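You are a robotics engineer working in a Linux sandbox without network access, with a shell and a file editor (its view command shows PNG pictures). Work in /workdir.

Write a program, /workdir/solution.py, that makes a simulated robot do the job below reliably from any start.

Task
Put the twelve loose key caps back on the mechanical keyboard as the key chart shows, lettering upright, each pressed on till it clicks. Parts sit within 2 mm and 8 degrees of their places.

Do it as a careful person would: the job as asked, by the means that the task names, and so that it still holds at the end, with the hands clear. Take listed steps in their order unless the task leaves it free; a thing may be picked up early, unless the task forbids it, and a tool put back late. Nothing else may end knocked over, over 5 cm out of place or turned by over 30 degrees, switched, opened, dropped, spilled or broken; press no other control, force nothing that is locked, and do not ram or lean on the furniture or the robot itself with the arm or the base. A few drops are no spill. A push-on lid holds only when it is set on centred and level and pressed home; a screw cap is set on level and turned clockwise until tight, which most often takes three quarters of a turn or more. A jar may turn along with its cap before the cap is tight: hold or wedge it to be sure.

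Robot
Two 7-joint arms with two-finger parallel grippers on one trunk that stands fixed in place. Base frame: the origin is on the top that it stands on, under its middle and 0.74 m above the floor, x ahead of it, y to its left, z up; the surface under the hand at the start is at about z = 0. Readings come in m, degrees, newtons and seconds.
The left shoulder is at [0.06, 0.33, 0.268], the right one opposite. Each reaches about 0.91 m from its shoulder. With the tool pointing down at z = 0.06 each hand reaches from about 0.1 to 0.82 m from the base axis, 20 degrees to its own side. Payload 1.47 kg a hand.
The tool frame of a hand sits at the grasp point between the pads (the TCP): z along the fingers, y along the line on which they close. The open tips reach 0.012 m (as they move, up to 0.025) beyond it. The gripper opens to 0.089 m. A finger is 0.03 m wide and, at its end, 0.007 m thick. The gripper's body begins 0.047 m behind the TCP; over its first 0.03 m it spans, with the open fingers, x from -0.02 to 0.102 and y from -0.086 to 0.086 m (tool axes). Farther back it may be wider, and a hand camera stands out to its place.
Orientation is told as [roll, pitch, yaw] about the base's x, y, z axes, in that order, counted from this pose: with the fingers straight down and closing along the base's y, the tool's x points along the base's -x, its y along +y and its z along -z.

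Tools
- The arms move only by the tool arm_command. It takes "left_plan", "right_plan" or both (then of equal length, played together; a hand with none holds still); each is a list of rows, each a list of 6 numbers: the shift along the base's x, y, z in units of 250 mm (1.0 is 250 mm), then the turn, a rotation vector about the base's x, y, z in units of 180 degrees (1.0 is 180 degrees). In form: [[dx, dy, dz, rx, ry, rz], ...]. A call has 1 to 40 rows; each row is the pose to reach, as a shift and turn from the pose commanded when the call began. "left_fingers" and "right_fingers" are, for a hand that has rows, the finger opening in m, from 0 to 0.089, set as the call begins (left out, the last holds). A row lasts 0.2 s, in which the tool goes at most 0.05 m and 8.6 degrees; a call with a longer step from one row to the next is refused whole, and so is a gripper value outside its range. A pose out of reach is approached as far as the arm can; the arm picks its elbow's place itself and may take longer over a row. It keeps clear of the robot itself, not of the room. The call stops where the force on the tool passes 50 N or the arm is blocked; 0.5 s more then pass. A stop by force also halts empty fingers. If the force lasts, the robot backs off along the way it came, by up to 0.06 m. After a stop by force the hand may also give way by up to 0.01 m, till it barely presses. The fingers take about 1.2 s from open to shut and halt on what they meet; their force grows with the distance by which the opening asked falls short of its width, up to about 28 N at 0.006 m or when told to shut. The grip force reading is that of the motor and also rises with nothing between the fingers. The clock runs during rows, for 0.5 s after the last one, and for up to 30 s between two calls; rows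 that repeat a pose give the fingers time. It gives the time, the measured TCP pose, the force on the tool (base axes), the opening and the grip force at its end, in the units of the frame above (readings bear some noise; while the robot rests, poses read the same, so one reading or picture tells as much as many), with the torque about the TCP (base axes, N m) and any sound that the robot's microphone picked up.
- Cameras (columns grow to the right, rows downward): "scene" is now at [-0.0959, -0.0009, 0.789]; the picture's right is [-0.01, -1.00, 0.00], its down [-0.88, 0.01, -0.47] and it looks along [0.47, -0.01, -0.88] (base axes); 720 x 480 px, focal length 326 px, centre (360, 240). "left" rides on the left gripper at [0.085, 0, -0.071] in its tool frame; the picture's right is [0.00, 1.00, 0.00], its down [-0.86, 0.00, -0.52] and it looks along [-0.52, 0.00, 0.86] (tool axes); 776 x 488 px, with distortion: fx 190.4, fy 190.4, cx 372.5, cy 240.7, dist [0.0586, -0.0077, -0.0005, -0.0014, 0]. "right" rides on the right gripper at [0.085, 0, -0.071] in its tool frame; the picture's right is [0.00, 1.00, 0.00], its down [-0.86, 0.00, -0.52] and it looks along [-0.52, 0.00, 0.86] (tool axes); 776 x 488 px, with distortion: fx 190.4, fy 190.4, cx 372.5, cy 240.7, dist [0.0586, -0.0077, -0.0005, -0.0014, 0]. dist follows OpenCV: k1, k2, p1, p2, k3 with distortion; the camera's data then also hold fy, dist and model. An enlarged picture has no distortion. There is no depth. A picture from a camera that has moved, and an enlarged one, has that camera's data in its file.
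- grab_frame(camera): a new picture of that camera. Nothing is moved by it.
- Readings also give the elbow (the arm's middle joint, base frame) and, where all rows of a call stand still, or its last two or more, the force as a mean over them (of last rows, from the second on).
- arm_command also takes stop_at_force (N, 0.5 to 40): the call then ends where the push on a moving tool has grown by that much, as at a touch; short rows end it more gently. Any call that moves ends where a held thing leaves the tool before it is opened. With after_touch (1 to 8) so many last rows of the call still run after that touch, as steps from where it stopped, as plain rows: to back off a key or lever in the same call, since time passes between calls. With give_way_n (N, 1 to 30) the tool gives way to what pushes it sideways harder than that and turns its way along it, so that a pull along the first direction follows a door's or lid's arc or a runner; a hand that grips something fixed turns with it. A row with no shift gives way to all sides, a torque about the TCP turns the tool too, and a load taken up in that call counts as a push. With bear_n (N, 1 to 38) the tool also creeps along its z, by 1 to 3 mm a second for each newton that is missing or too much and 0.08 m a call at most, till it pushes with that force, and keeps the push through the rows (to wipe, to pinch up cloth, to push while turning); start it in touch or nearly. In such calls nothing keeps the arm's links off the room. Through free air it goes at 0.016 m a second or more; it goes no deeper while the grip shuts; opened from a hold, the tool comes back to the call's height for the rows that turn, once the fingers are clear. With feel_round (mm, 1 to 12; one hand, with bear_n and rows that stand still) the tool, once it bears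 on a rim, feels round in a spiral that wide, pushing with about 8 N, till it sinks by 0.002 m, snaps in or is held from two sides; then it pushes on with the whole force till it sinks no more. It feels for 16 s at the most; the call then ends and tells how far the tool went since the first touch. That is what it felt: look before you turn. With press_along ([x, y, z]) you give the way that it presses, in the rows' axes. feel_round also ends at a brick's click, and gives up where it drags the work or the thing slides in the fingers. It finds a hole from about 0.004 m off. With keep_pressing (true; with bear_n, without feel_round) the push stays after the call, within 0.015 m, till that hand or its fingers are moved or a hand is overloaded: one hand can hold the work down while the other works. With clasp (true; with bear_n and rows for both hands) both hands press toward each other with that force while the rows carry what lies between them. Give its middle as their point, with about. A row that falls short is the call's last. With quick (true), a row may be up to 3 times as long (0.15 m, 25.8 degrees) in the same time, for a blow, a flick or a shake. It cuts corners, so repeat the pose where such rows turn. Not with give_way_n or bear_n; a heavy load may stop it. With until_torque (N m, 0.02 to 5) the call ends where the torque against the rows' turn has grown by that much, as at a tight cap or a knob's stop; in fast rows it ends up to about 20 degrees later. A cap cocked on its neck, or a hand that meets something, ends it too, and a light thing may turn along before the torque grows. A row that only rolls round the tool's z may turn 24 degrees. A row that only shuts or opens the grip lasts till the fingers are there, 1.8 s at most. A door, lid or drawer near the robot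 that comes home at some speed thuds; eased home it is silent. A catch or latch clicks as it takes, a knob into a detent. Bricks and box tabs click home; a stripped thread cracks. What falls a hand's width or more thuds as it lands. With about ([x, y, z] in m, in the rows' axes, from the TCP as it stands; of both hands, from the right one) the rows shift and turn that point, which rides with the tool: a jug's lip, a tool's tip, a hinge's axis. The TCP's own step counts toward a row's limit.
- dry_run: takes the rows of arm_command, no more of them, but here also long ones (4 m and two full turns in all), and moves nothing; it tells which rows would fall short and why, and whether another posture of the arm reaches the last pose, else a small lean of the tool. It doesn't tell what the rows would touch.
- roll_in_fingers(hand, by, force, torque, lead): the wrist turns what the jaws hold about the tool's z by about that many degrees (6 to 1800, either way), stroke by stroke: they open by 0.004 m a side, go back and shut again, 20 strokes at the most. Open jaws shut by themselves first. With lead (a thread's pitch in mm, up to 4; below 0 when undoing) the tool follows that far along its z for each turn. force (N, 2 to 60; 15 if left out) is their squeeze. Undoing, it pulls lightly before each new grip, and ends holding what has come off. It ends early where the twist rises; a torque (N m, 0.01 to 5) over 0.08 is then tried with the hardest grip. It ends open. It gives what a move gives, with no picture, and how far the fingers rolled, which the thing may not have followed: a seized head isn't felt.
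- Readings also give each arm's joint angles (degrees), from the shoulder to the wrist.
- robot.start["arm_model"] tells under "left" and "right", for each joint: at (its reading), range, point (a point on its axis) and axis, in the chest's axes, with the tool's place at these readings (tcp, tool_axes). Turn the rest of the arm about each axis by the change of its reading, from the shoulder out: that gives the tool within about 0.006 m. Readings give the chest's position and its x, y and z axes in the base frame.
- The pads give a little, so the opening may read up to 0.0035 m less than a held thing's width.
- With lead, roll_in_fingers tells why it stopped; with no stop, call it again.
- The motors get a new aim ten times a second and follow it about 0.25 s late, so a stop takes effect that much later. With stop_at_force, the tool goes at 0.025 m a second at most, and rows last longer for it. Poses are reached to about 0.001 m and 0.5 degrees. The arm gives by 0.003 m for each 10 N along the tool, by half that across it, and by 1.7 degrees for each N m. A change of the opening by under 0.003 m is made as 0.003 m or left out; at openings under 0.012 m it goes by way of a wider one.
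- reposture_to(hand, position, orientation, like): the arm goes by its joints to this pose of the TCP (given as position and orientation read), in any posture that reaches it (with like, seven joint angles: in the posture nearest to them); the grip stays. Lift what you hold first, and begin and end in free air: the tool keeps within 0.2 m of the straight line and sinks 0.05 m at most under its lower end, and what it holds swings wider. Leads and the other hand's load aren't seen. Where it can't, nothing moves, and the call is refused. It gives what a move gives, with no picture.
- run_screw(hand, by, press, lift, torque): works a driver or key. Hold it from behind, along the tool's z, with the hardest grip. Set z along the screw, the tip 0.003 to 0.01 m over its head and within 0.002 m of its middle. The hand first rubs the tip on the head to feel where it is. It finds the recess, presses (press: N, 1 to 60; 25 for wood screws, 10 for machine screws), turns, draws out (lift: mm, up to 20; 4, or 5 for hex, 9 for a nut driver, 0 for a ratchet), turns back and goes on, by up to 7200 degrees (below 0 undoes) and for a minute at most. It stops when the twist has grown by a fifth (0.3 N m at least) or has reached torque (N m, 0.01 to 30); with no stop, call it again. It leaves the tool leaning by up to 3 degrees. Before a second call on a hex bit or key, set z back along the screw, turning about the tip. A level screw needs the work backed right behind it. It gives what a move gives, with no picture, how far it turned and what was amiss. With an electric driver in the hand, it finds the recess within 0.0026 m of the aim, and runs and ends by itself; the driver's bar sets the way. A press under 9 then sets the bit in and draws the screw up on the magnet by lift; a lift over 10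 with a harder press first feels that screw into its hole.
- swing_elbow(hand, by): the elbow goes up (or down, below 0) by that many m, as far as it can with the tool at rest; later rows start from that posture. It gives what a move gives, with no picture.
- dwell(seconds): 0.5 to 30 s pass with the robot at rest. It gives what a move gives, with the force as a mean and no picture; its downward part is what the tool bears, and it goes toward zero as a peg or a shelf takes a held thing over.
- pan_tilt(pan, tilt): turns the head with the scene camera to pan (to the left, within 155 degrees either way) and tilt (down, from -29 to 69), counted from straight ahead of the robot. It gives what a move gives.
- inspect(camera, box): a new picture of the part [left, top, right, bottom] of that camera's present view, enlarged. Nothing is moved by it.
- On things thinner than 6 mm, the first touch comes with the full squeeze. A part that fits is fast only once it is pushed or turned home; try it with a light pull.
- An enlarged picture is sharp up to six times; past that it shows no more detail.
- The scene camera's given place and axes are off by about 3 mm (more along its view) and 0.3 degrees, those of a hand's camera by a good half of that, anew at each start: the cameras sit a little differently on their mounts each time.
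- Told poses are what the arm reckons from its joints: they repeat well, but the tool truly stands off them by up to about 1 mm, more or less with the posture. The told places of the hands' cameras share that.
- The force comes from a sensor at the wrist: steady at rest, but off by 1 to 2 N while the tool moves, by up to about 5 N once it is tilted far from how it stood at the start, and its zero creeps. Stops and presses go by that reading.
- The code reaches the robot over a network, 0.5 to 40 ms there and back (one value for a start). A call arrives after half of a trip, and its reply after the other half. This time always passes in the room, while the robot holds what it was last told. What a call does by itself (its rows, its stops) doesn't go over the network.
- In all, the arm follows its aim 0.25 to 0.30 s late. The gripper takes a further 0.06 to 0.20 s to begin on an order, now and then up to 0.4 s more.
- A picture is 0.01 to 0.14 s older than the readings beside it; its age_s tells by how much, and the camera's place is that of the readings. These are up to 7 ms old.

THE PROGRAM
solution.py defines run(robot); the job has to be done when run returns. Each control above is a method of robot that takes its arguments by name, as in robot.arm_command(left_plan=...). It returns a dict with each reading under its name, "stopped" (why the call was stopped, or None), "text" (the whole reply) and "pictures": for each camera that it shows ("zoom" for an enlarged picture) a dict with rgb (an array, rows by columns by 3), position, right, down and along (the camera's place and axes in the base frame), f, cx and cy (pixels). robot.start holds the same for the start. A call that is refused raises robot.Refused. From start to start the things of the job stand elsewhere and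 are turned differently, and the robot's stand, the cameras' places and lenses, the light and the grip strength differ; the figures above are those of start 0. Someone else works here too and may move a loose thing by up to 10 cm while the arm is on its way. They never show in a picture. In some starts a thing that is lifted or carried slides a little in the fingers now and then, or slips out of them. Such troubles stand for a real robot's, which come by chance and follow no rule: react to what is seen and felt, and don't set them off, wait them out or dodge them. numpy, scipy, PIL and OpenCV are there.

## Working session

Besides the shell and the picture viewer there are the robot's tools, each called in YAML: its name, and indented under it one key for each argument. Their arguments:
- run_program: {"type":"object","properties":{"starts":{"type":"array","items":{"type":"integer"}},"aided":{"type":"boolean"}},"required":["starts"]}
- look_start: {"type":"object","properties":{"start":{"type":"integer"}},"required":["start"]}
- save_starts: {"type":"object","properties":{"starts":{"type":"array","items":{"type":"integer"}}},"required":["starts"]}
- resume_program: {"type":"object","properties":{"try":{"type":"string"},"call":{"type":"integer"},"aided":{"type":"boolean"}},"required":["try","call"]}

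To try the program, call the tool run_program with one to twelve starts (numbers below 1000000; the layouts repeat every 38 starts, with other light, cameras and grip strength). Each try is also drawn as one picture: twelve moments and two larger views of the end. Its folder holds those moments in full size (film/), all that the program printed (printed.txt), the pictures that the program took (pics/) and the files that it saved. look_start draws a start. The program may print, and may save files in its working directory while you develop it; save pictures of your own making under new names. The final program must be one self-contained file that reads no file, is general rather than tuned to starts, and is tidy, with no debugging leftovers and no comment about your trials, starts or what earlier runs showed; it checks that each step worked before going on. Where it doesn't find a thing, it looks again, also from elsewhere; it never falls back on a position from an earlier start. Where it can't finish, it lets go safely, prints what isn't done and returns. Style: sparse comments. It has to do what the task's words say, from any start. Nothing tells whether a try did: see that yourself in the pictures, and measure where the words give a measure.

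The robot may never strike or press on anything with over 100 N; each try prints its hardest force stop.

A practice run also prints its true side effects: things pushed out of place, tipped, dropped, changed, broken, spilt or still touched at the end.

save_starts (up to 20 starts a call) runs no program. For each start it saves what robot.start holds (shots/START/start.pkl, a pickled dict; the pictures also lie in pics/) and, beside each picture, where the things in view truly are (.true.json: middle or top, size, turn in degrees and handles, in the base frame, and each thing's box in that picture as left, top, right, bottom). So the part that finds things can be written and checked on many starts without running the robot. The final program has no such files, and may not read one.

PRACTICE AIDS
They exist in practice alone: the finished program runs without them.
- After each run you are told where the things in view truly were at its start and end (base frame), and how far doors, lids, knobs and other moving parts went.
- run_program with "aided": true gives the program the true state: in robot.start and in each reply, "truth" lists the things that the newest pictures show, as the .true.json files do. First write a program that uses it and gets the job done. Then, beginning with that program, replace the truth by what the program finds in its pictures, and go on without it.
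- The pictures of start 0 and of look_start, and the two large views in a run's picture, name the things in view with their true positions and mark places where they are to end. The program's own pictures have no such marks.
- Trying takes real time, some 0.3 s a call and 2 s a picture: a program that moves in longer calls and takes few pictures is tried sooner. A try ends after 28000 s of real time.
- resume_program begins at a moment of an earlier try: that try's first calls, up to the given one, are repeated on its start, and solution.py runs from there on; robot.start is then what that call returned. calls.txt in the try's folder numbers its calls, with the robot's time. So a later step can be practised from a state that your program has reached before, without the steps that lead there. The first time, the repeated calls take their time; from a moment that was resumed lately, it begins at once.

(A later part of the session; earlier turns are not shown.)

```bash
cd /workdir && cat src/p3_rig.py src/p4_legend.py src/p5_survey.py
```

```text
# ---------------------------------------------------------------- the robot's controls

class View:
    """A picture together with its camera."""

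    def __init__(self, picture):
        self.rgb = np.ascontiguousarray(picture["rgb"], np.uint8)
        R = Rotation.from_matrix(np.c_[picture["right"], picture["down"], picture["along"]]).as_matrix()
        self.eye = Pose(np.array(picture["position"], float), R)
        self.focal = np.array([picture["f"], picture.get("fy", picture["f"])])
        self.centre = np.array([picture["cx"], picture["cy"]]) - 0.5
        self.lens = picture.get("dist", np.zeros(5))
        self.size = np.array(self.rgb.shape[1::-1])

    def project(self, points):
        local = self.eye.local(points)
        x, y = np.moveaxis(local[..., :2] / np.maximum(local[..., 2:], 1e-4), -1, 0)
        k1, k2, p1, p2, _ = self.lens
        r2 = np.minimum(x * x + y * y, 5.5)
        bend = 1 + k1 * r2 + k2 * r2 * r2
        bent = np.stack([x * (bend + 2 * p1 * y) + p2 * (r2 + 2 * x * x),
                         y * (bend + 2 * p2 * x) + p1 * (r2 + 2 * y * y)], -1)
        return np.where(local[..., 2:] > 1e-3, bent * self.focal + self.centre, -1e4)

    def shows(self, points, border=2):
        pixels = self.project(points)
        return ((pixels >= border) & (pixels <= self.size - 1 - border)).all(-1)

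    def sample(self, points, image=None):
        """The picture's values at a grid of points."""
        pixels = np.clip(self.project(points), -1e4, 1e4).astype(np.float32)
        return cv2.remap(self.rgb if image is None else image, pixels[..., 0], pixels[..., 1], cv2.INTER_LINEAR,
                         borderMode=cv2.BORDER_REPLICATE)

    def gray(self):
        return self.rgb.mean(2, dtype=np.float32)

    def shade(self, points):
        pixels = np.moveaxis(self.project(points)[..., ::-1], -1, 0)
        return ndimage.map_coordinates(self.gray, pixels, float, order=1, mode="nearest")

    def grain(self, points):
        """The width of a pixel at these points."""
        return self.eye.local(points)[..., 2] / self.focal[0]


class Rig:
    """The robot's controls, in terms of poses."""

    def __init__(self, robot):
        self.robot, self.state = robot, robot.start
        chest = np.array(robot.start["chest position"])
        self.arms = {hand: Arm(robot.start["arm_model"][hand], chest) for hand in HANDS}
        self.aim = {hand: self.pose(hand) for hand in HANDS}
        self.plain = {name: View(picture) for name, picture in robot.start["pictures"].items()}
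        self.mounts = {hand: self.pose(hand).inverse() * self.plain[hand].eye for hand in HANDS}

    def pose(self, hand):
        R = Rotation.from_euler("xyz", self.state[hand + "_orientation"], degrees=True).as_matrix()
        return Pose(np.array(self.state[hand + "_position"], float), R @ TOOL_DOWN)

    def joints(self, hand):
        return np.array(self.state[hand + "_joint angles"], float)

    def width(self, hand):
        return self.state[hand + "_width"]

    def force(self, hand):
        return np.array(self.state[hand + "_force"], float)

    def body(self, other, q):
        """Capsules of the mast and of the other arm in this posture."""
        a, b, radius, _ = self.arms[other].capsules(q, self.width(other))
        return [np.r_[x, y] for x, y in zip((a[0], b[0], radius), stack(MAST_SHAPE + HEAD_SHAPE))]

    def balls(self, postures=None):
        """The whole robot as balls, as it stands or with the arms in these postures: middles and radii."""
        a, b, radius = stack(MAST_SHAPE)
        middles, owner = balls_along(a, b, radius)
        parts = [(middles, radius[owner])]
        for hand in HANDS:
            q = postures[hand] if postures else self.joints(hand)
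            middles, radius, _ = self.arms[hand].balls(q, self.width(hand))
            parts.append((middles[0], radius))
        return [np.concatenate(column) for column in zip(*parts)]

    def move(self, hand, goal, step=0.03, rest=0, fingers=None, **options):
        """Moves the tool in a straight line; tells why it stopped short, if it did."""
        aim = self.aim[hand]
        shift, swing = goal.p - aim.p, rotvec(goal.R @ aim.R.T)
        count = int(np.clip(np.ceil(max(norm(shift) / step, norm(swing) / 7)), 1, 40 - rest))
        rows = np.minimum(np.arange(1, count + rest + 1) / count, 1)[:, None] * np.r_[shift / 0.25, swing / 180]
        if fingers is not None:
            options[hand + "_fingers"] = fingers
        self.state = self.robot.arm_command(**{hand + "_plan": rows.tolist()}, **options)
        stopped, missed = self.state["stopped"], norm(self.pose(hand).p - goal.p)
        if not stopped and missed > 0.002 and "out of reach" in self.state["text"]:
            stopped = f"the {hand} hand does not reach"
        self.aim[hand] = self.pose(hand) if stopped else goal
        return stopped or (f"the {hand} hand falls short" if missed > 0.022 else None)

    def reaches(self, hand, goal):
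        aim = self.aim[hand]
        row = np.r_[(goal.p - aim.p) / 0.25, rotvec(goal.R @ aim.R.T) / 180]
        return "would fall short" not in self.robot.dry_run(**{hand + "_plan": [row.tolist()]})["text"]

    def shift(self, hand, by, **options):
        return self.move(hand, self.aim[hand].shifted(by), **options)

    def grip(self, hand, width):
        self.move(hand, self.aim[hand], rest=2 + int(abs(width - self.width(hand)) / 0.013), fingers=width)

    def settle(self, hand, goal, within=0.0002):
        """Takes out what is left of the tool's error after a move."""
        for _ in range(3):
            now, aim = self.pose(hand), self.aim[hand]
            if now.near(goal, within, 0.6):
                break
            corrected = Pose(aim.p + goal.p - now.p, goal.R @ now.R.T @ aim.R)
            if norm(corrected.p - goal.p) > 0.004:
                return f"the {hand} hand does not get there"
            if stopped := self.move(hand, corrected, rest=1):
                return stopped
        return None

    def reposture(self, hand, q, goal=None, splits=2):
        """Moves the arm by its joints, in halves where the whole move is refused."""
        goal = goal or self.arms[hand].tool(q)
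        orientation = Rotation.from_matrix(goal.R @ TOOL_DOWN).as_euler("xyz", degrees=True)
        try:
            self.state = self.robot.reposture_to(hand=hand, position=goal.p.tolist(),
                                                 orientation=orientation.tolist(), like=q.tolist())
        except self.robot.Refused:
            if not splits:
                return f"the {hand} arm finds no way"
            return (self.reposture(hand, (self.joints(hand) + q) / 2, None, splits - 1)
                    or self.reposture(hand, q, goal, splits - 1))
        self.aim[hand] = self.pose(hand) if self.state["stopped"] else goal
        return self.state["stopped"]

    def turn_head(self, pan, tilt):
        self.state = self.robot.pan_tilt(pan=float(pan), tilt=float(tilt))
        self.plain["scene"] = self.look("scene")

    def camera(self, name):
        """The plain view's camera as it stands now."""
        if name in HANDS:
            self.plain[name].eye = self.pose(name) * self.mounts[name]
        return self.plain[name]

    def placed(self, name, view):
        if name in HANDS:
            view.eye.p = self.pose(name).world(self.mounts[name].p)
        return view

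    def look(self, name):
        return self.placed(name, View(self.robot.grab_frame(camera=name)["pictures"][name]))

    def look_at(self, name, points):
        """An enlarged picture that holds these points."""
        camera = self.camera(name)
        pixels = camera.project(np.reshape(points, (-1, 3)))
        low, high = pixels.min(0), pixels.max(0)
        half = camera.size / 2 * np.clip(((high - low + 8) / camera.size).max(), 1 / 6, 1)
        middle = np.clip((low + high) / 2, half, camera.size - half)
        box = np.rint(np.r_[middle - half, middle + half]).astype(int).tolist()
        return self.placed(name, View(self.robot.inspect(camera=name, box=box)["pictures"]["zoom"]))


# ---------------------------------------------------------------- reading the caps

# Outlines of the bold sans lettering, in hundredths of the type size.
GLYPHS = {
    "F": "57,69 7,69 7,0 21,0 21,25 56,25 56,36 21,36 21,58 57,58",
    "0": "25,70 18,68 13,65 8,58 4,43 4,26 7,13 13,4 23,-1 33,-1 43,4 49,14 52,29 52,42 49,56 45,63 40,67 35,69"
         " / 27,59 31,58 35,55 38,44 37,22 35,13 30,10 26,10 22,13 19,20 18,27 19,51 22,56",
    "1": "24,69 7,58 7,47 24,57 24,10 7,10 7,0 53,0 53,10 37,10 37,69",
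    "2": "13,67 6,60 4,50 17,49 21,57 27,59 32,58 35,54 35,48 30,40 15,26 6,16 3,10 3,0 51,0 51,11 19,11 24,18"
         " 43,35 47,40 50,49 48,60 42,67 32,70 21,70",
    "3": "19,69 12,66 7,61 4,51 17,50 21,57 26,59 31,58 35,55 36,50 35,44 30,41 20,40 20,30 35,27 38,22 37,15"
         " 34,12 28,10 21,12 16,20 2,19 7,7 15,1 25,-1 38,0 48,6 52,15 52,22 49,28 45,32 38,35 44,38 48,43 50,48"
         " 49,58 46,64 38,69 28,70",
    "4": "31,69 2,25 2,14 33,14 33,0 46,0 46,14 55,14 55,24 46,24 46,69 / 33,55 33,24 13,24",
    "5": "7,69 4,31 17,31 24,35 30,35 36,31 38,22 35,14 29,10 22,11 18,14 16,19 3,18 5,10 10,4 18,0 29,-1 39,1"
         " 46,6 51,13 53,24 51,33 45,41 38,45 26,46 18,42 19,58 48,58 48,69",
    "6": "24,70 15,66 7,56 4,44 4,25 7,12 13,4 20,0 33,-1 43,3 49,9 52,19 51,32 45,41 36,45 25,44 17,39 18,48"
         " 21,55 27,59 33,58 37,52 50,54 46,63 40,68 34,70"
         " / 26,34 34,32 38,25 38,19 36,14 33,11 29,10 22,13 18,21 19,29 22,33",
    "7": "4,69 4,58 38,58 22,32 15,11 14,0 28,0 32,22 40,39 51,58 51,69",
    "8": "20,69 10,64 5,56 5,49 10,39 15,36 9,32 5,27 3,21 3,13 7,6 15,1 23,-1 38,0 46,5 51,13 52,21 51,26 48,31"
         " 40,36 48,43 50,48 50,55 47,63 39,68 31,70 / 24,30 32,30 37,26 37,15 32,9 24,9 18,13 17,23 19,28"
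         " / 26,60 32,59 36,54 36,45 34,42 29,40 22,42 19,47 20,56 22,59",
    "9": "30,70 19,69 11,65 7,60 4,50 4,42 6,35 9,30 13,26 19,24 27,24 38,29 36,17 30,10 23,10 17,17 5,15 6,10"
         " 11,4 15,1 22,-1 35,0 42,5 49,14 52,28 51,46 47,59 40,67"
         " / 26,59 31,58 34,56 37,47 36,38 28,34 22,36 19,39 18,45 19,54 23,58",
}
INK_CELL, INK_SIZE = 0.00005, 401
TOP = UP * CAP_HEIGHT


def grid(xs, ys, z=0.0):
    x, y = np.meshgrid(xs, ys)
    return np.dstack([x, y, np.full_like(x, z)])


def span(half, step):
    return np.arange(-round(half / step), round(half / step) + 1) * step


def standardise(values):
    values = values - values.mean(-1, keepdims=True)
    return values / (norm(values)[..., None] + 1e-6)


@functools.cache
def ink_map(number, blur):
    outlines, advance = [], 0
    for letter in f"F{number}":
        for outline in GLYPHS[letter].split("/"):
            outlines.append(np.array([point.split(",") for point in outline.split()], float) + [advance, 0])
        advance += 61.1 if letter == "F" else 55.6
    heights = np.concatenate(outlines)[:, 1]
    scale = min(0.00687 / np.ptp(heights), 0.0119 / advance)
    middle = [advance / 2, (heights.max() + heights.min()) / 2]
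    fine = [(((outline - middle) * scale + [0, 0.00067]) / INK_CELL + INK_SIZE / 2) * 4 - 0.5 for outline in outlines]
    image = cv2.fillPoly(np.zeros((INK_SIZE * 4,) * 2, np.float32), [np.rint(x).astype(np.int32) for x in fine], 1)
    image = cv2.resize(image, (INK_SIZE,) * 2, interpolation=cv2.INTER_AREA)
    return cv2.GaussianBlur(image, (0, 0), blur / INK_CELL)


def ink_at(number, blur, points):
    cells = np.moveaxis(points[..., 1::-1], -1, 0) / INK_CELL + INK_SIZE // 2
    return ndimage.map_coordinates(ink_map(number, round(blur, 4)), cells, order=1)


@functools.cache
def legend_bank():
    """Every legend at every turn, on a disc of half-millimetre cells."""
    points = grid(span(0.0065, 0.0005), span(0.0065, 0.0005))
    inside, yaws = norm(points) < 0.0066, np.arange(0, 360, 10)
    bank = [[ink_at(number, 0.0004, points[inside] @ turn("z", yaw)) for yaw in yaws] for number in NUMBERS]
    return inside, yaws, standardise(np.array(bank, np.float32))


@dataclass
class Reading:
    number: int
    pose: Pose
    score: float
    lead: float = 0.0


def align(view, pose, points, shades, slack):
    """Moves a pattern, within its slack (mm and degrees, own axes), till it lies on the picture's."""
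    points = points.reshape(-1, 3)
    free = np.diag(np.array(slack, float))[np.nonzero(slack)]
    u, v = standardise(points[:, :2].T)
    shadows = np.linalg.qr(np.transpose([u ** i * v ** j for i in range(3) for j in range(4) if i + j < 4]))[0]

    def level(values):
        return standardise(values - shadows @ (values @ shadows))

    shades = level(shades.ravel())

    def moved(x):
        by = x @ free
        return pose * Pose(by[:3] / 1000, Rotation.from_rotvec(by[3:], degrees=True).as_matrix())

    def misfit(x):
        return np.r_[level(np.sqrt(view.shade(moved(x).world(points)))) - shades, 0.01 * x]

    def slope(x):
        return np.array([(misfit(x + d) - misfit(x - d)) / 0.04 for d in 0.02 * np.eye(len(x))]).T

    fit = least_squares(misfit, np.zeros(len(free)), slope, method="lm", xtol=1e-3, ftol=1e-3, max_nfev=30)
    return moved(fit.x), 1 - (fit.fun[:len(shades)] ** 2).sum() / 2


def fit_legend(view, pose, number):
    grain = view.grain(pose.world(TOP))
    step = max(0.00015, 0.6 * grain)
    points = grid(span(0.0062, step), span(0.005, step) + 0.0006)
    shades = -ink_at(number, max(0.0001, 0.8 * grain), points)
    top, score = align(view, pose.shifted(pose.R @ TOP), points, shades, (3, 3, 0, 0, 0, 10))
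    return Reading(number, top.shifted(-top.R @ TOP), score)


def read_cap(view, guess, reach=0.005):
    """The legend that shows best in the plane of the guessed cap's top, within reach of its middle."""
    inside, yaws, bank = legend_bank()
    steps = span(reach + 0.0065, 0.0005)
    fine = (steps[:, None] + span(0.00017, 0.00017)).ravel()
    patch = cv2.resize(view.sample(guess.world(grid(fine, fine, CAP_HEIGHT)), view.gray), (len(steps),) * 2,
                       interpolation=cv2.INTER_AREA)
    ink = 1 - patch / (cv2.morphologyEx(patch, cv2.MORPH_CLOSE, disc(3)) + 3)
    windows = np.lib.stride_tricks.sliding_window_view(ink, inside.shape)[:, :, inside]
    scores = np.tensordot(bank, standardise(windows), (2, 2)) * np.minimum(windows.std(-1) / 0.06, 1)
    best = scores.reshape(len(NUMBERS), -1).max(1)
    readings = []
    for n in np.argsort(-best)[:4]:
        if best[n] > max(0.5, best.max() - 0.12):
            k, row, column = np.unravel_index(scores[n].argmax(), scores[n].shape)
            x, y = steps[np.array([column, row]) + len(inside) // 2]
            readings.append(fit_legend(view, guess * Pose.flat(x, y, yaws[k]), NUMBERS[n]))
    readings.sort(key=lambda reading: -reading.score)
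    if not readings or readings[0].score < 0.72:
        return None
    readings[0].lead = readings[0].score - readings[1].score if len(readings) > 1 else 0.1
    return readings[0]


# ---------------------------------------------------------------- finding things on the desk

# Keys in pitches: row's middle, from, to, brightness.
KEYS = [(y, 0, 15, 0.6) for y in (1.2, 0.2, -0.8, -1.8, -2.8)] + [
    (1.2, 0, 13, 1), (0.2, 1.5, 13.5, 1), (-0.8, 1.75, 12.75, 1), (-1.8, 2.25, 12.25, 1), (-2.8, 3.75, 10, 1),
    (2.8, 0, 1, 1), (-1.8, 16.25, 17.25, 1)] + [(y, 15.25, 18.25, 1) for y in (2.8, 1.2, 0.2, -2.8)]


def blueness(view):
    rgb = cv2.GaussianBlur(view.rgb.astype(np.float32), (0, 0), 0.7) + 4
    return np.log(rgb[..., 2] / rgb[..., 0])


def desk_tint(view):
    points = grid(span(0.3, 0.01) + 0.3, span(0.55, 0.01))
    values = view.sample(points, blueness(view))[view.shows(points)]
    return np.median(values[np.abs(values - np.percentile(values, 85)) < 0.1])


def disc(radius):
    return cv2.getStructuringElement(cv2.MORPH_ELLIPSE, (2 * radius + 1,) * 2)


def unhidden(eye, points, balls):
    """Which points no ball hides from the eye."""
    middles, radius = balls
    towards, far = middles - eye, norm(middles - eye)
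    keep = far > radius + 0.012
    towards, edge = (towards / far[:, None])[keep], np.sqrt(1 - (radius[keep] / far[keep]) ** 2)
    rays = (points - eye).reshape(-1, 3).astype(np.float32)
    rays /= norm(rays)[:, None]
    clear = [(part @ np.float32(towards.T) < edge).all(1) for part in np.array_split(rays, len(rays) // 4000 + 1)]
    return np.concatenate(clear).reshape(points.shape[:-1])


def unblocked(eye, points, room):
    """Which points neither the keyboard nor the chart hides from the eye."""
    rays = eye - points
    heights = (0.002, 0.01, 0.018, 0.025, 0.032, 0.05, 0.08, 0.11, 0.14, 0.16, 0.172)
    return np.all([room.to_things(points + rays * np.minimum(height / rays[..., 2:], 1)) > 0.003
                   for height in heights], 0)


class Sight:
    """A plain picture of the desk, with what the robot hid of it."""

    def __init__(self, view, tint, balls):
        self.view, self.balls = view, balls
        self.off_desk = tint - blueness(view)

    def open(self, points):
        seen = self.view.shows(points)
        seen[seen] = unhidden(self.view.eye.p, points[seen], self.balls)
        return seen

    def desk(self, points):
        return (np.abs(self.view.sample(points, self.off_desk)) < 0.13) & self.view.shows(points)

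    def bare(self, points):
        """Whether nothing but the desk shows at all these points."""
        return bool(self.view.shows(points).all() and (self.view.sample(points, self.off_desk) < 0.07).all())

    def spots(self, room):
        """Places of the small things that lie on the desk."""
        points = cv2.resize(room.cells(), None, fx=2, fy=2, interpolation=cv2.INTER_LINEAR) + TOP / 2
        off = np.clip(self.view.sample(points, self.off_desk), 0, 0.3)
        small = cv2.GaussianBlur(cv2.morphologyEx(off, cv2.MORPH_TOPHAT, disc(8)), (0, 0), 2)
        peaks = (small == cv2.dilate(small, disc(6))) & (small > 0.06)
        points = points[peaks][np.argsort(-small[peaks])]
        return points[self.open(points) & unblocked(self.view.eye.p, points, room) & room.on_desk(points)]


def measure_desk(room, sights):
    """Takes the desk's far and side edges as walls."""
    points = room.cells()
    desk = cv2.morphologyEx(np.any([sight.desk(points) for sight in sights], 0).astype(np.uint8),
                            cv2.MORPH_OPEN, disc(2))
    xs, ys = points[desk.sum(1) > 12, 0, 0], points[0, desk.sum(0) > 12, 1]
    if not len(xs) or not len(ys):
        raise Trouble("the desk is not in view")
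    room.desk = np.array([[xs.min(), ys.min()], [xs.max(), ys.max()]])


def scan(image, pattern, cell, middle, yaws):
    """Where the pattern matches best in a square top view round this middle: score and pose."""
    best, half = (-1.0, None), (len(image) - 1) / 2
    for yaw in yaws:
        turned = cv2.warpAffine(image, cv2.getRotationMatrix2D((half, half), float(yaw), 1), image.shape)
        scores = cv2.matchTemplate(turned, pattern, cv2.TM_CCOEFF_NORMED)
        _, score, _, corner = cv2.minMaxLoc(scores)
        if score > best[0]:
            offset = (corner + (np.array(pattern.shape[::-1]) - 1) / 2 - half) * cell
            best = score, Pose.flat(*middle[:2], yaw) * Pose.flat(*offset, 0)
    return best


def key_blocks(seated):
    middles = {number: SLOT_X[number - 1] / PITCH + 9.125 for number in seated}
    return KEYS + [(ROW_Y / PITCH, x - 0.5, x + 0.5, 0.6 if group(number) == 1 else 1) for number, x in middles.items()]


def keyboard_pattern(cell, seated):
    points = grid(span(0.178, cell), span(0.068, cell), KEY_TOP - 0.003)
    x, y = points[..., 0] / PITCH + 9.125, points[..., 1] / PITCH
    shades, soft = np.zeros(x.shape, np.float32), max(cell, 0.005) / PITCH
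    for row, begin, end, level in key_blocks(seated):
        inside = np.minimum(np.minimum(x - begin, end - x), 0.52 - np.abs(y - row))
        shades = np.maximum(shades, level * np.clip(inside / soft + 0.4, 0, 1))
    return points, shades.astype(np.float32)


def find_keyboard(views, seated):
    """The keyboard's pose, as the median over the views that agree with the best one; None if none shows it."""
    cell, middle, found = 0.006, [0.3, 0], []
    points = grid(span(0.8, cell) + middle[0], span(0.8, cell) + middle[1], KEY_TOP)
    grain = np.random.default_rng(0).normal(0, 6, points.shape[:2]).astype(np.float32)
    for view in views:
        image = view.sample(points, cv2.GaussianBlur(view.gray, (0, 0), 1)) + grain
        _, guess = scan(image, keyboard_pattern(cell, seated)[1], cell, middle, range(0, 360, 5))
        found.append(align(view, guess, *keyboard_pattern(0.002, seated), (10, 10, 0, 0, 0, 4)))
    best, top = max(found, key=lambda match: match[1])
    note("  keyboard", *[f"{score:.2f} {(pose.p[:2] * 1000).round(1)} {pose.yaw:.1f}" for pose, score in found])
    if top < 0.6:
        return None
    offs = [best.inverse() * pose for pose, score in found if score > top - 0.15 and pose.near(best, 0.015, 3)]
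    return best * Pose.flat(*np.median([(*off.p[:2], off.yaw) for off in offs], 0))


def covered(room, sights, points):
    """1 where something covers the desk in every sight, -1 where the desk shows, 0 where it is hidden."""
    seen = [sight.open(points) & unblocked(sight.view.eye.p, points, room) for sight in sights]
    desk = np.any([sight.desk(points) for sight in sights], 0)
    return np.where(desk, -1, np.any(seen, 0)).astype(np.float32)


def find_chart(room, sights):
    """The chart behind the keyboard, by the front and the ends of its foot."""
    cell, middle = 0.003, room.keyboard.world([0, 0.25, 0])
    room.chart = None
    points = grid(span(0.42, cell) + middle[0], span(0.42, cell) + middle[1])
    image = np.where(room.to_keyboard(points) < 0.02, -1, covered(room, sights, points)).astype(np.float32)
    foot = grid(span(CHART[0] / 2 + 0.03, cell), span(0.03, cell))
    pattern = np.float32((np.abs(foot[..., 0]) < CHART[0] / 2) & (foot[..., 1] > 0))
    score, front = scan(cv2.GaussianBlur(image, (0, 0), 1), pattern, cell, middle, room.keyboard.yaw + span(40, 1))
    if score > 0.75:
        room.chart = front * Pose.flat(0, CHART[1] / 2, 0)


def map_clutter(room, sights):
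    points = room.cells()
    room.clutter = None
    things = (covered(room, sights, points) > 0) & room.on_desk(points) & (room.to_things(points) > 0.015)
    things = cv2.morphologyEx(things.astype(np.uint8), cv2.MORPH_OPEN, disc(4))
    room.clutter = np.minimum(cv2.distanceTransform(1 - things, cv2.DIST_L2, 5) * room.CELL, 1)
```

```bash
cd /workdir && cat src/p6_close.py src/p7_lost.py src/p8_plan.py
```

```text
# ---------------------------------------------------------------- close looks with a hand's camera

# Outline of a finger in mm, y from its pad: end, end, outward.
FINGER_EDGES = [
    ((14.4, 3, 24.4), (14.4, 6.6, 24.4), (0, 0, 1.5)),
    ((14.4, 7.5, 22.6), (14.4, 7.5, 7.6), (0, 1, 0)),
    ((14.4, 8.2, 5.8), (14.4, 10.4, 5.8), (0, 0, 1.5)),
    ((14.4, 11.5, 3.6), (14.4, 11.5, -3.4), (0, 1, 0)),
    ((10.4, 0, 24.1), (-7.6, 0, 24.1), (0, -1, 0)),
]


def finger_outline(width):
    """Points on both fingers' edges and their outward directions, in the tool's axes."""
    points = np.concatenate([np.linspace(a, b, 8) for a, b, _ in FINGER_EDGES]) / 1000 + [0, width / 2, 0]
    outward = np.repeat([edge[2] for edge in FINGER_EDGES], 8, 0)
    return np.r_[points, points * [1, -1, 1]], np.r_[outward, outward * [1, -1, 1]]


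def camera_error(view, tool, width):
    """How far the camera stands from its supposed place, by the fingers, and the share of their outline seen."""
    points, outward = finger_outline(width)
    points, outward, error = tool.world(points), outward @ tool.R.T, np.zeros(3)
    for reach, step, gap, gain in ((0.008, 0.0008, 0.0007, 3), (0.001, 0.0002, 0.0002, 0.3),
                                   (0.0002, 0.00005, 0.00012, 0.3)):
        errors = error + np.array(list(itertools.product(span(reach, step), repeat=3)))
        seen = points - errors[:, None]
        dark = view.shade(points - error - 0.001 * outward).mean() + 10
        contrast = (view.shade(seen + gap * outward) - view.shade(seen - gap * outward)) / dark
        best = np.tanh(gain * contrast).sum(1).argmax()
        error = errors[best]
    return error, (contrast[best] > 0.08).mean()


def slot_pose(keyboard, number):
    return keyboard * Pose.flat(SLOT_X[number - 1], ROW_Y, 0, SEAT_Z)


def nearest_slots(points):
    """Numbers and middles of the stems that are nearest to these points of the keyboard's axes."""
    index = np.abs(points[:, :1] - SLOT_X).argmin(1)
    return index + 1, np.c_[SLOT_X[index], np.tile([ROW_Y, SLIDER_Z], (len(index), 1))]


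def find_stems(view, keyboard):
    """Middles of the red switch stems that show along the F row, in the keyboard's axes."""
    cell = float(np.clip(view.grain(keyboard.world([0, ROW_Y, SLIDER_Z])), 0.0002, 0.0003))
    local = grid(span(0.17, cell), span(0.025, cell) + ROW_Y, SLIDER_Z)
    points = keyboard.world(local)
    rgb = cv2.GaussianBlur(view.sample(points).astype(np.float32), (0, 0), 1)
    shown = view.shows(points)
    red = (rgb[..., 0] - np.maximum(rgb[..., 1], rgb[..., 2]) > 0.25 * rgb[..., 0] + 4) & shown
    red = cv2.morphologyEx(red.astype(np.uint8), cv2.MORPH_CLOSE, disc(round(0.001 / cell)))
    labels, _ = ndimage.label(ndimage.binary_fill_holes(red))
    cut = set(labels[cv2.erode(shown.astype(np.uint8), disc(1), borderValue=0) == 0])
    stems = []
    for label, box in enumerate(ndimage.find_objects(labels), 1):
        blob = local[box][labels[box] == label]
        if label not in cut and 28e-6 < len(blob) * cell ** 2 < 90e-6 and 0.006 < np.ptp(blob[:, 0]) < 0.013:
            stems.append(blob.mean(0))
    return np.reshape(stems, (-1, 3))


def fit_row(view, keyboard, empty):
    """The keyboard's pose by the stems in view, and the numbers of their slots; None if they don't fit."""
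    stems = find_stems(view, keyboard)
    rays = keyboard.world(stems) - view.eye.p
    steep = norm(rays[:, :2]) < -0.85 * rays[:, 2]
    stems, rays = stems[steep], rays[steep]
    numbers, slots = nearest_slots(stems)
    if not len(stems) or not set(numbers) <= set(empty) or norm(stems - slots).max() > 0.008:
        return None
    pivot = Pose(slots.mean(0) * [1, 1, 0], np.eye(3))

    def moved(x):
        return keyboard * pivot * Pose.flat(x[0] * 0.005, x[1] * 0.005, x[3] * 0.5, x[2] * 0.001) * pivot.inverse()

    def misfit(x):
        to_slots = moved(x).world(slots) - view.eye.p
        return np.r_[(to_slots - rays * to_slots[:, 2:] / rays[:, 2:])[:, :2].ravel() / 0.00015, x]

    fit = least_squares(misfit, np.zeros(4))
    return (moved(fit.x), set(numbers)) if np.abs(fit.fun[:-4]).max() < 6 else None


# ---------------------------------------------------------------- caps that have fallen

@dataclass(eq=False)
class Cap:
    pose: Pose  # on the desk, z up; a cap on its side has its top toward x
    number: int = None
    score: float = 0.0
    tilt: float = None  # None for a spot that may or may not be a cap
    tries: int = 0
    located: bool = False  # just seen from above, so it can be gripped from where it does not show

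    def doubt(self):
        self.number, self.tilt, self.score = None, None, 0.6


@functools.cache
def cap_corners(tilt):
    ring = np.array([(a * x, b * y, 0) for a in (-1, 1) for b in (-1, 1) for x, y in ((1, 0.92), (0.92, 1))]) / 2
    corners = np.r_[ring * CAP_WIDTH, ring * TOP_WIDTH + TOP] @ turn("y", tilt).T
    return corners - [(corners[:, 0].min() + corners[:, 0].max()) / 2, 0, corners[:, 2].min()]


def silhouette(cells, shape):
    hull = cv2.convexHull(np.rint(cells * 16).astype(np.int32))
    return cv2.fillConvexPoly(np.zeros(shape, np.uint8), hull, 255, cv2.LINE_AA, 4) / np.float32(255)


def edge_maps(view, points, soft):
    """For every tenth degree, where something that is not the desk has an edge that faces that way."""
    blue = view.sample(points, blueness(view))
    thing = np.clip((np.float32(np.percentile(blue, 75)) - blue - 0.1) / 0.2, 0, 1)
    tint, shade = (2.5 * soft * np.array(np.gradient(cv2.GaussianBlur(image, (0, 0), soft))[::-1])
                   for image in (thing, np.log(view.sample(points, view.gray) + 8)))
    shade *= cv2.erode(thing, disc(int(soft))) / np.maximum(cv2.dilate(np.hypot(*shade), disc(int(2 * soft))), 0.1)
    normals = np.float32([turn("z", by)[:2, 0] for by in range(0, 360, 10)])
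    steps = np.abs(np.tensordot(normals, shade, 1))
    return np.maximum(steps - np.roll(steps, 9, 0), -np.tensordot(normals, tint, 1))


def hull_samples(cells, count=48):
    """Cells evenly spread round the hull of these, and the way that it faces there, in tens of degrees."""
    hull = cv2.convexHull(np.float32(cells))[:, 0]
    sides = np.roll(hull, -1, 0) - hull
    ends = np.cumsum(norm(sides))
    along = (np.arange(count) + 0.5) / count * ends[-1]
    i = np.searchsorted(ends, along)
    x, y = np.rint(hull[i] + sides[i] * (1 - (ends[i] - along) / norm(sides[i]))[:, None]).astype(int).T
    return x, y, np.rint(np.degrees(np.arctan2(-sides[i, 0], sides[i, 1])) / 10).astype(int) % 36


def match_outline(view, guess, reach, visible):
    """The way of resting whose outline shows best, at the visible places within reach of the guessed cap."""
    cell, half, eye = 0.0003, 55, view.eye.p
    middle = guess.pose.world(TOP / 2)
    screen = Pose(middle, Rotation.align_vectors([middle - eye], [UP])[0].as_matrix())
    steps = span(reach + half * cell, cell)
    points = screen.world(grid(steps, steps))
    rays = points[half:-half, half:-half] - eye
    places = eye + rays * (middle[2] - eye[2]) / rays[..., 2:]
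    counts = visible(places)
    edges = edge_maps(view, points, max(0.0006, 1.2 * view.grain(middle)) / cell)
    windows = np.lib.stride_tricks.sliding_window_view(edges, counts.shape, (1, 2))
    matches = []
    for tilt, turns in ((UPRIGHT, span(45, 5)), (INVERTED, span(45, 5)), (ON_SIDE, span(180, 5))):
        for by in turns:
            pose = guess.pose * Pose.flat(0, 0, by)
            corners = screen.local(pose.world(cap_corners(tilt)))
            x, y, facing = hull_samples(corners[:, :2] / (1 + corners[:, 2:] / norm(middle - eye)) / cell + half)
            _, score, _, at = cv2.minMaxLoc(windows[facing, y, x].mean(0) * counts)
            expected = tilt == guess.tilt and abs(by) < 8
            matches.append(Cap(pose.shifted(places[at[::-1]] - middle), None, score + 0.03 * expected, tilt))
    return max(matches, key=lambda match: match.score)


def keyboard_heights(points, seated):
    """How high the keyboard stands at these points of its own axes."""
    x, y = points[..., 0] / PITCH + 9.125, points[..., 1] / PITCH
    heights = np.where((np.abs(points[..., :2]) < CASE[:2] / 2).all(-1), CASE[2], 0.0)
    off_stem = np.maximum(np.abs(points[..., :1] - SLOT_X).min(-1), np.abs(points[..., 1] - ROW_Y))
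    heights[off_stem < 0.0075] = SLIDER_Z
    heights[off_stem < 0.003] = STEM_TOP
    for row, begin, end, _ in key_blocks(seated):
        heights[(x > begin + 0.1) & (x < end - 0.1) & (np.abs(y - row) < 0.4)] = KEY_TOP
    return heights


class Change:
    """For each place on the keyboard, the share of a cap's area that differs between two pictures from one camera."""

    CELL = 0.0005
    POINTS = grid(span(0.2, CELL), span(0.09, CELL), KEY_TOP)

    def __init__(self, before, now, keyboard, seated_since):
        stems = find_stems(before, keyboard)
        if len(stems):
            keyboard = keyboard.shifted(keyboard.R @ np.median(stems - nearest_slots(stems)[1], 0))
        self.eye, points = keyboard.local(now.eye.p), keyboard.world(self.POINTS)
        old, new = (cv2.GaussianBlur(np.sqrt(view.sample(points, view.gray)), (0, 0), 1.2) for view in (before, now))
        size = new.shape[::-1]
        shift = cv2.phaseCorrelate(old.copy(), new.copy(), cv2.createHanningWindow(size, cv2.CV_32F))[0]
        old = cv2.warpAffine(old, np.c_[np.eye(2), np.clip(shift, -8, 8)], size, borderMode=cv2.BORDER_REPLICATE)
        old *= np.median(new / (old + 0.01))
        apart = np.maximum(new - cv2.dilate(old, disc(1)), cv2.erode(old, disc(1)) - new)
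        counts = np.ones_like(old)
        for number in seated_since:
            corners = cap_corners(UPRIGHT) * 1.2 + [SLOT_X[number - 1], ROW_Y, SEAT_Z - 0.001]
            counts *= 1 - silhouette(self.cells(corners), old.shape)
        area = disc(20) / disc(20).sum()
        changed = cv2.filter2D(np.clip(apart / 0.5 - 0.4, 0, 1) * counts, -1, area)
        self.share = changed / np.maximum(cv2.filter2D(counts, -1, area), 0.7)

    def cells(self, points):
        rays = points - self.eye
        flat = self.eye + rays * (KEY_TOP - self.eye[2]) / rays[..., 2:]
        return np.float32((flat - self.POINTS[0, 0])[..., :2] / self.CELL)


def find_stray(changes, seated):
    """The point on which a cap lies on the keyboard, in the keyboard's axes; None if none shows."""
    changes = [change for change in changes if np.median(change.share) < 0.1]
    points = grid(span(CASE[0] / 2, 0.001), span(CASE[1] / 2, 0.001))
    support = cv2.erode(cv2.dilate(keyboard_heights(points, seated), disc(7)), disc(9))
    best, foot = 0.5, None
    for lift in (0.005, 0.008, 0.011):
        points[..., 2] = support + lift
        votes = [cv2.remap(change.share, change.cells(points), None, cv2.INTER_LINEAR) for change in changes]
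        votes = cv2.GaussianBlur(sum(votes, np.zeros_like(support)) / max(len(changes), 2), (0, 0), 2)
        note("   vote", lift, len(changes), votes.max(), points.reshape(-1, 3)[votes.argmax()])
        if votes.max() > best:
            best, foot = votes.max(), points.reshape(-1, 3)[votes.argmax()] - UP * lift
    return foot


# ---------------------------------------------------------------- planning

OPEN, RELEASE = 0.03, 0.024
STAND_OFF = 0.04
PARK = np.array([0, -20, 0, 75, 0, 125, 0.0])


@dataclass(eq=False)
class Hold:
    hand: str
    number: int  # None unless the cap is upright and was read
    pose: Pose  # as the cap is to be set down, in the tool's axes
    tries: int = 0
    square: bool = False  # fit to be seated


@dataclass(frozen=True)
class Grip:
    """How the tool stands on a cap: turned to a side, leaning about the closing line, off square, off centre."""
    side: float
    lean: float = 0
    skew: float = 0
    offset: float = 0
    opening: float = OPEN
    flips: bool = False

    def tool(self):
        R = turn("z", self.side + self.skew) @ TOOL_DOWN @ turn("y", self.lean)
        if self.flips:
            return Pose(np.array([-self.offset, 0, 0.0016 + PAD / 2 * abs(R[2, 0])]) - TIP * R[:, 2], R)
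        if not self.lean:
            return Pose(R[:, 0] * self.offset + UP * (GRIP_HEIGHT + TIP), R)
        corner = np.array([-PAD / 2 * np.sign(R[2, 0]), 0, TIP])
        outward = R @ (corner * [1, 0, 0]) * [1, 1, 0]
        along, low = (np.interp(abs(self.lean), [10, 25, 45], values) for values in ([0.014, 0.008, 0.004],
                                                                                    [0.003, 0.002, 0.002]))
        return Pose(outward / norm(outward) * (along + self.offset) + UP * low - R @ corner, R)

    @property
    def cost(self):
        lean, skew = abs(self.lean), abs(self.skew)
        return 3 * lean + (3 + lean / 12) * skew + 5000 * (self.opening - OPEN) + 20000 * abs(self.offset)


SIDES = (0, 90, 180, 270)
LEANS = (0, -12, 12, -24, 24, -34, 34, 44, 54, 62)
OTHER_GRIPS = [
    [Grip(side) for side in SIDES],
    [Grip(side, lean, skew, offset, 0.034) for side in SIDES for skew in (0, -15, 15, -30, 30)
     for lean, offset in [(lean, 0) for lean in LEANS] + [(0, -0.01), (0, 0.01)]],
    [Grip(side, lean, skew, offset, opening) for side in SIDES for skew in (0, -15, 15, -30, 30, 45)
     for lean, offset in ((-24, 0), (-24, 0.003), (-34, 0), (-34, 0.003), (44, 0), (54, 0), (62, 0))
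     for opening in (0.034, 0.05, 0.065, 0.08)],
]
# Gripped with one of these and let go with the other, a cap is rolled by a quarter turn.
FLIPS = {48: Grip(0, -34, flips=True), -34: Grip(180, 48, flips=True)}


def flip_grips(tilt):
    turns, offset = (SIDES, 0) if tilt == INVERTED else ((0,), 0.004)
    return [Grip(side + 180 * (lean < 0), lean, offset=offset, flips=True) for side in turns for lean in FLIPS]


def fishing_grips(foot, seated):
    """(cost, opening, tool pose) for taking a cap off the keyboard, by how much of it comes between the pads."""
    heights = np.arange(0.001, 0.024, 0.001)
    column = (grid(span(0.006, 0.002), span(0.006, 0.002)).reshape(-1, 1, 3) + UP * heights[:, None]).reshape(-1, 3)
    chance = np.exp(-(column[:, 2] / 0.01) ** 2)
    found = []
    for opening, side, lean in itertools.product((0.029, 0.038), range(0, 360, 30), (0, -32, -18, 18, 32, 45)):
        R = turn("z", side) @ TOOL_DOWN @ turn("y", lean)
        ends = grid(span(PAD / 2, 0.0015), span(opening / 2 + 0.007, 0.002))
        edges = ends[:, [0, -1]].reshape(-1, 1, 3) - UP * heights[::2, None]
        swept = np.r_[ends.reshape(-1, 3), edges.reshape(-1, 3)] @ R.T
        tips = foot * [1, 1, 0] + span(0.018, 0.002)[:, None] * turn("z", side)[:, 0]
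        tips[:, 2] = (keyboard_heights(swept + tips[:, None], seated) - swept[:, 2]).max(1) + 0.0012
        across, _, beyond = np.moveaxis((foot + column - tips[:, None]) @ R, -1, 0)
        shares = ((np.abs(across) < PAD / 2) & (beyond < 0)) @ chance / chance.sum()
        costs = -250 * np.log(shares + 1e-6) + 3000 * np.abs(across.mean(1)) + 2 * abs(lean) + 100 * (opening < 0.03)
        found += [(costs[i], opening, Pose(tips[i] - TIP * R[:, 2], R)) for i in np.argsort(costs)[:2]]
    found.sort(key=lambda grip: grip[0])
    return [grip for grip in found[:80] if grip[0] < found[0][0] + 500]


@dataclass(eq=False)
class Visit:
    """A way to bring a hand to one of several poses: by a posture that stands off it."""
    hand: str
    index: int
    goal: Pose
    above: Pose
    q: np.ndarray
    cost: float


def standing_off(pose):
    return pose.shifted(-STAND_OFF * pose.R[:, 2])


def onward_cost(pick, index, seats):
    """The cost of going on from a pick to a seat with the grip of this index; seats is None where none is sought."""
    if seats is None:
        return 0
    return min((seat.cost + effort(pick.q, seat.q) for seat in seats if seat.index == index), default=np.inf)


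def visits(hand, space, poses, rise=None, thorough=False):
    """The clear postures for going to these poses in a straight line: along the tool, or down by the rise."""
    arm, aboves = space.arm, [pose.shifted(UP * rise) if rise else standing_off(pose) for pose in poses]
    open_ones = np.flatnonzero(space.gripper(poses) > -0.0005) if poses else []
    if not len(open_ones):
        return []
    swivels, wrists = ((0, -25, 25, -50, 50, -75, 75, -105, 105), (1, -1)) if thorough else ((0, -30, 30), (1,))
    q, index = arm.postures([poses[i] for i in open_ones], swivels, wrists)
    index = open_ones[index]
    if not len(q):
        return []
    high, there = arm.solve(np.array([aboves[i].p for i in index]), np.array([aboves[i].R for i in index]), q, 8)
    least, most = np.minimum(q, high), np.maximum(q, high)
    travel = np.minimum(least - arm.low, arm.high - most).min(1)
    up_there = space.clearances(high)
    clearances = np.minimum(space.clearances(q), up_there)
    places, turns = arm.tools(q)
    same_posture = same_pose = 0
    for visit in space.barred:
        apart = norm(places - visit.goal.p)
        same_posture += (apart < 0.012) & (np.abs(high - visit.q).max(1) < 20)
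        same_pose += (apart < 0.004) & (angle(turns @ visit.goal.R.T) < 5)
    cost = [4000, 9000, 6000] @ np.maximum([[0.012], [0.014], [0.033]] - clearances, 0)
    cost += 50000 * np.maximum(0.004 - clearances[1], 0) + 120000 * np.maximum(0.008 - up_there[1], 0)
    cost += 200 * same_posture + 120 * same_pose
    cost += 8 * np.maximum(15 - travel, 0) + 10 * np.maximum((most - least).max(1) - 15, 0)
    cost += 15 * np.maximum(36 - least[:, 3], 0) + 3 * np.maximum(20 - np.abs(q[:, 5]), 0)
    cost += 2 * np.maximum(np.abs(q[:, [0, 2, 4]]) - 100, 0).sum(1)
    clear = (clearances > [[0.001], [-0.0005], [0.001]]).all(0)
    good = there & clear & (travel > 3) & (least[:, 3] > 22) & (same_posture < 3)
    return [Visit(hand, index[i], poses[index[i]], aboves[index[i]], high[i], cost[i]) for i in np.flatnonzero(good)]
```

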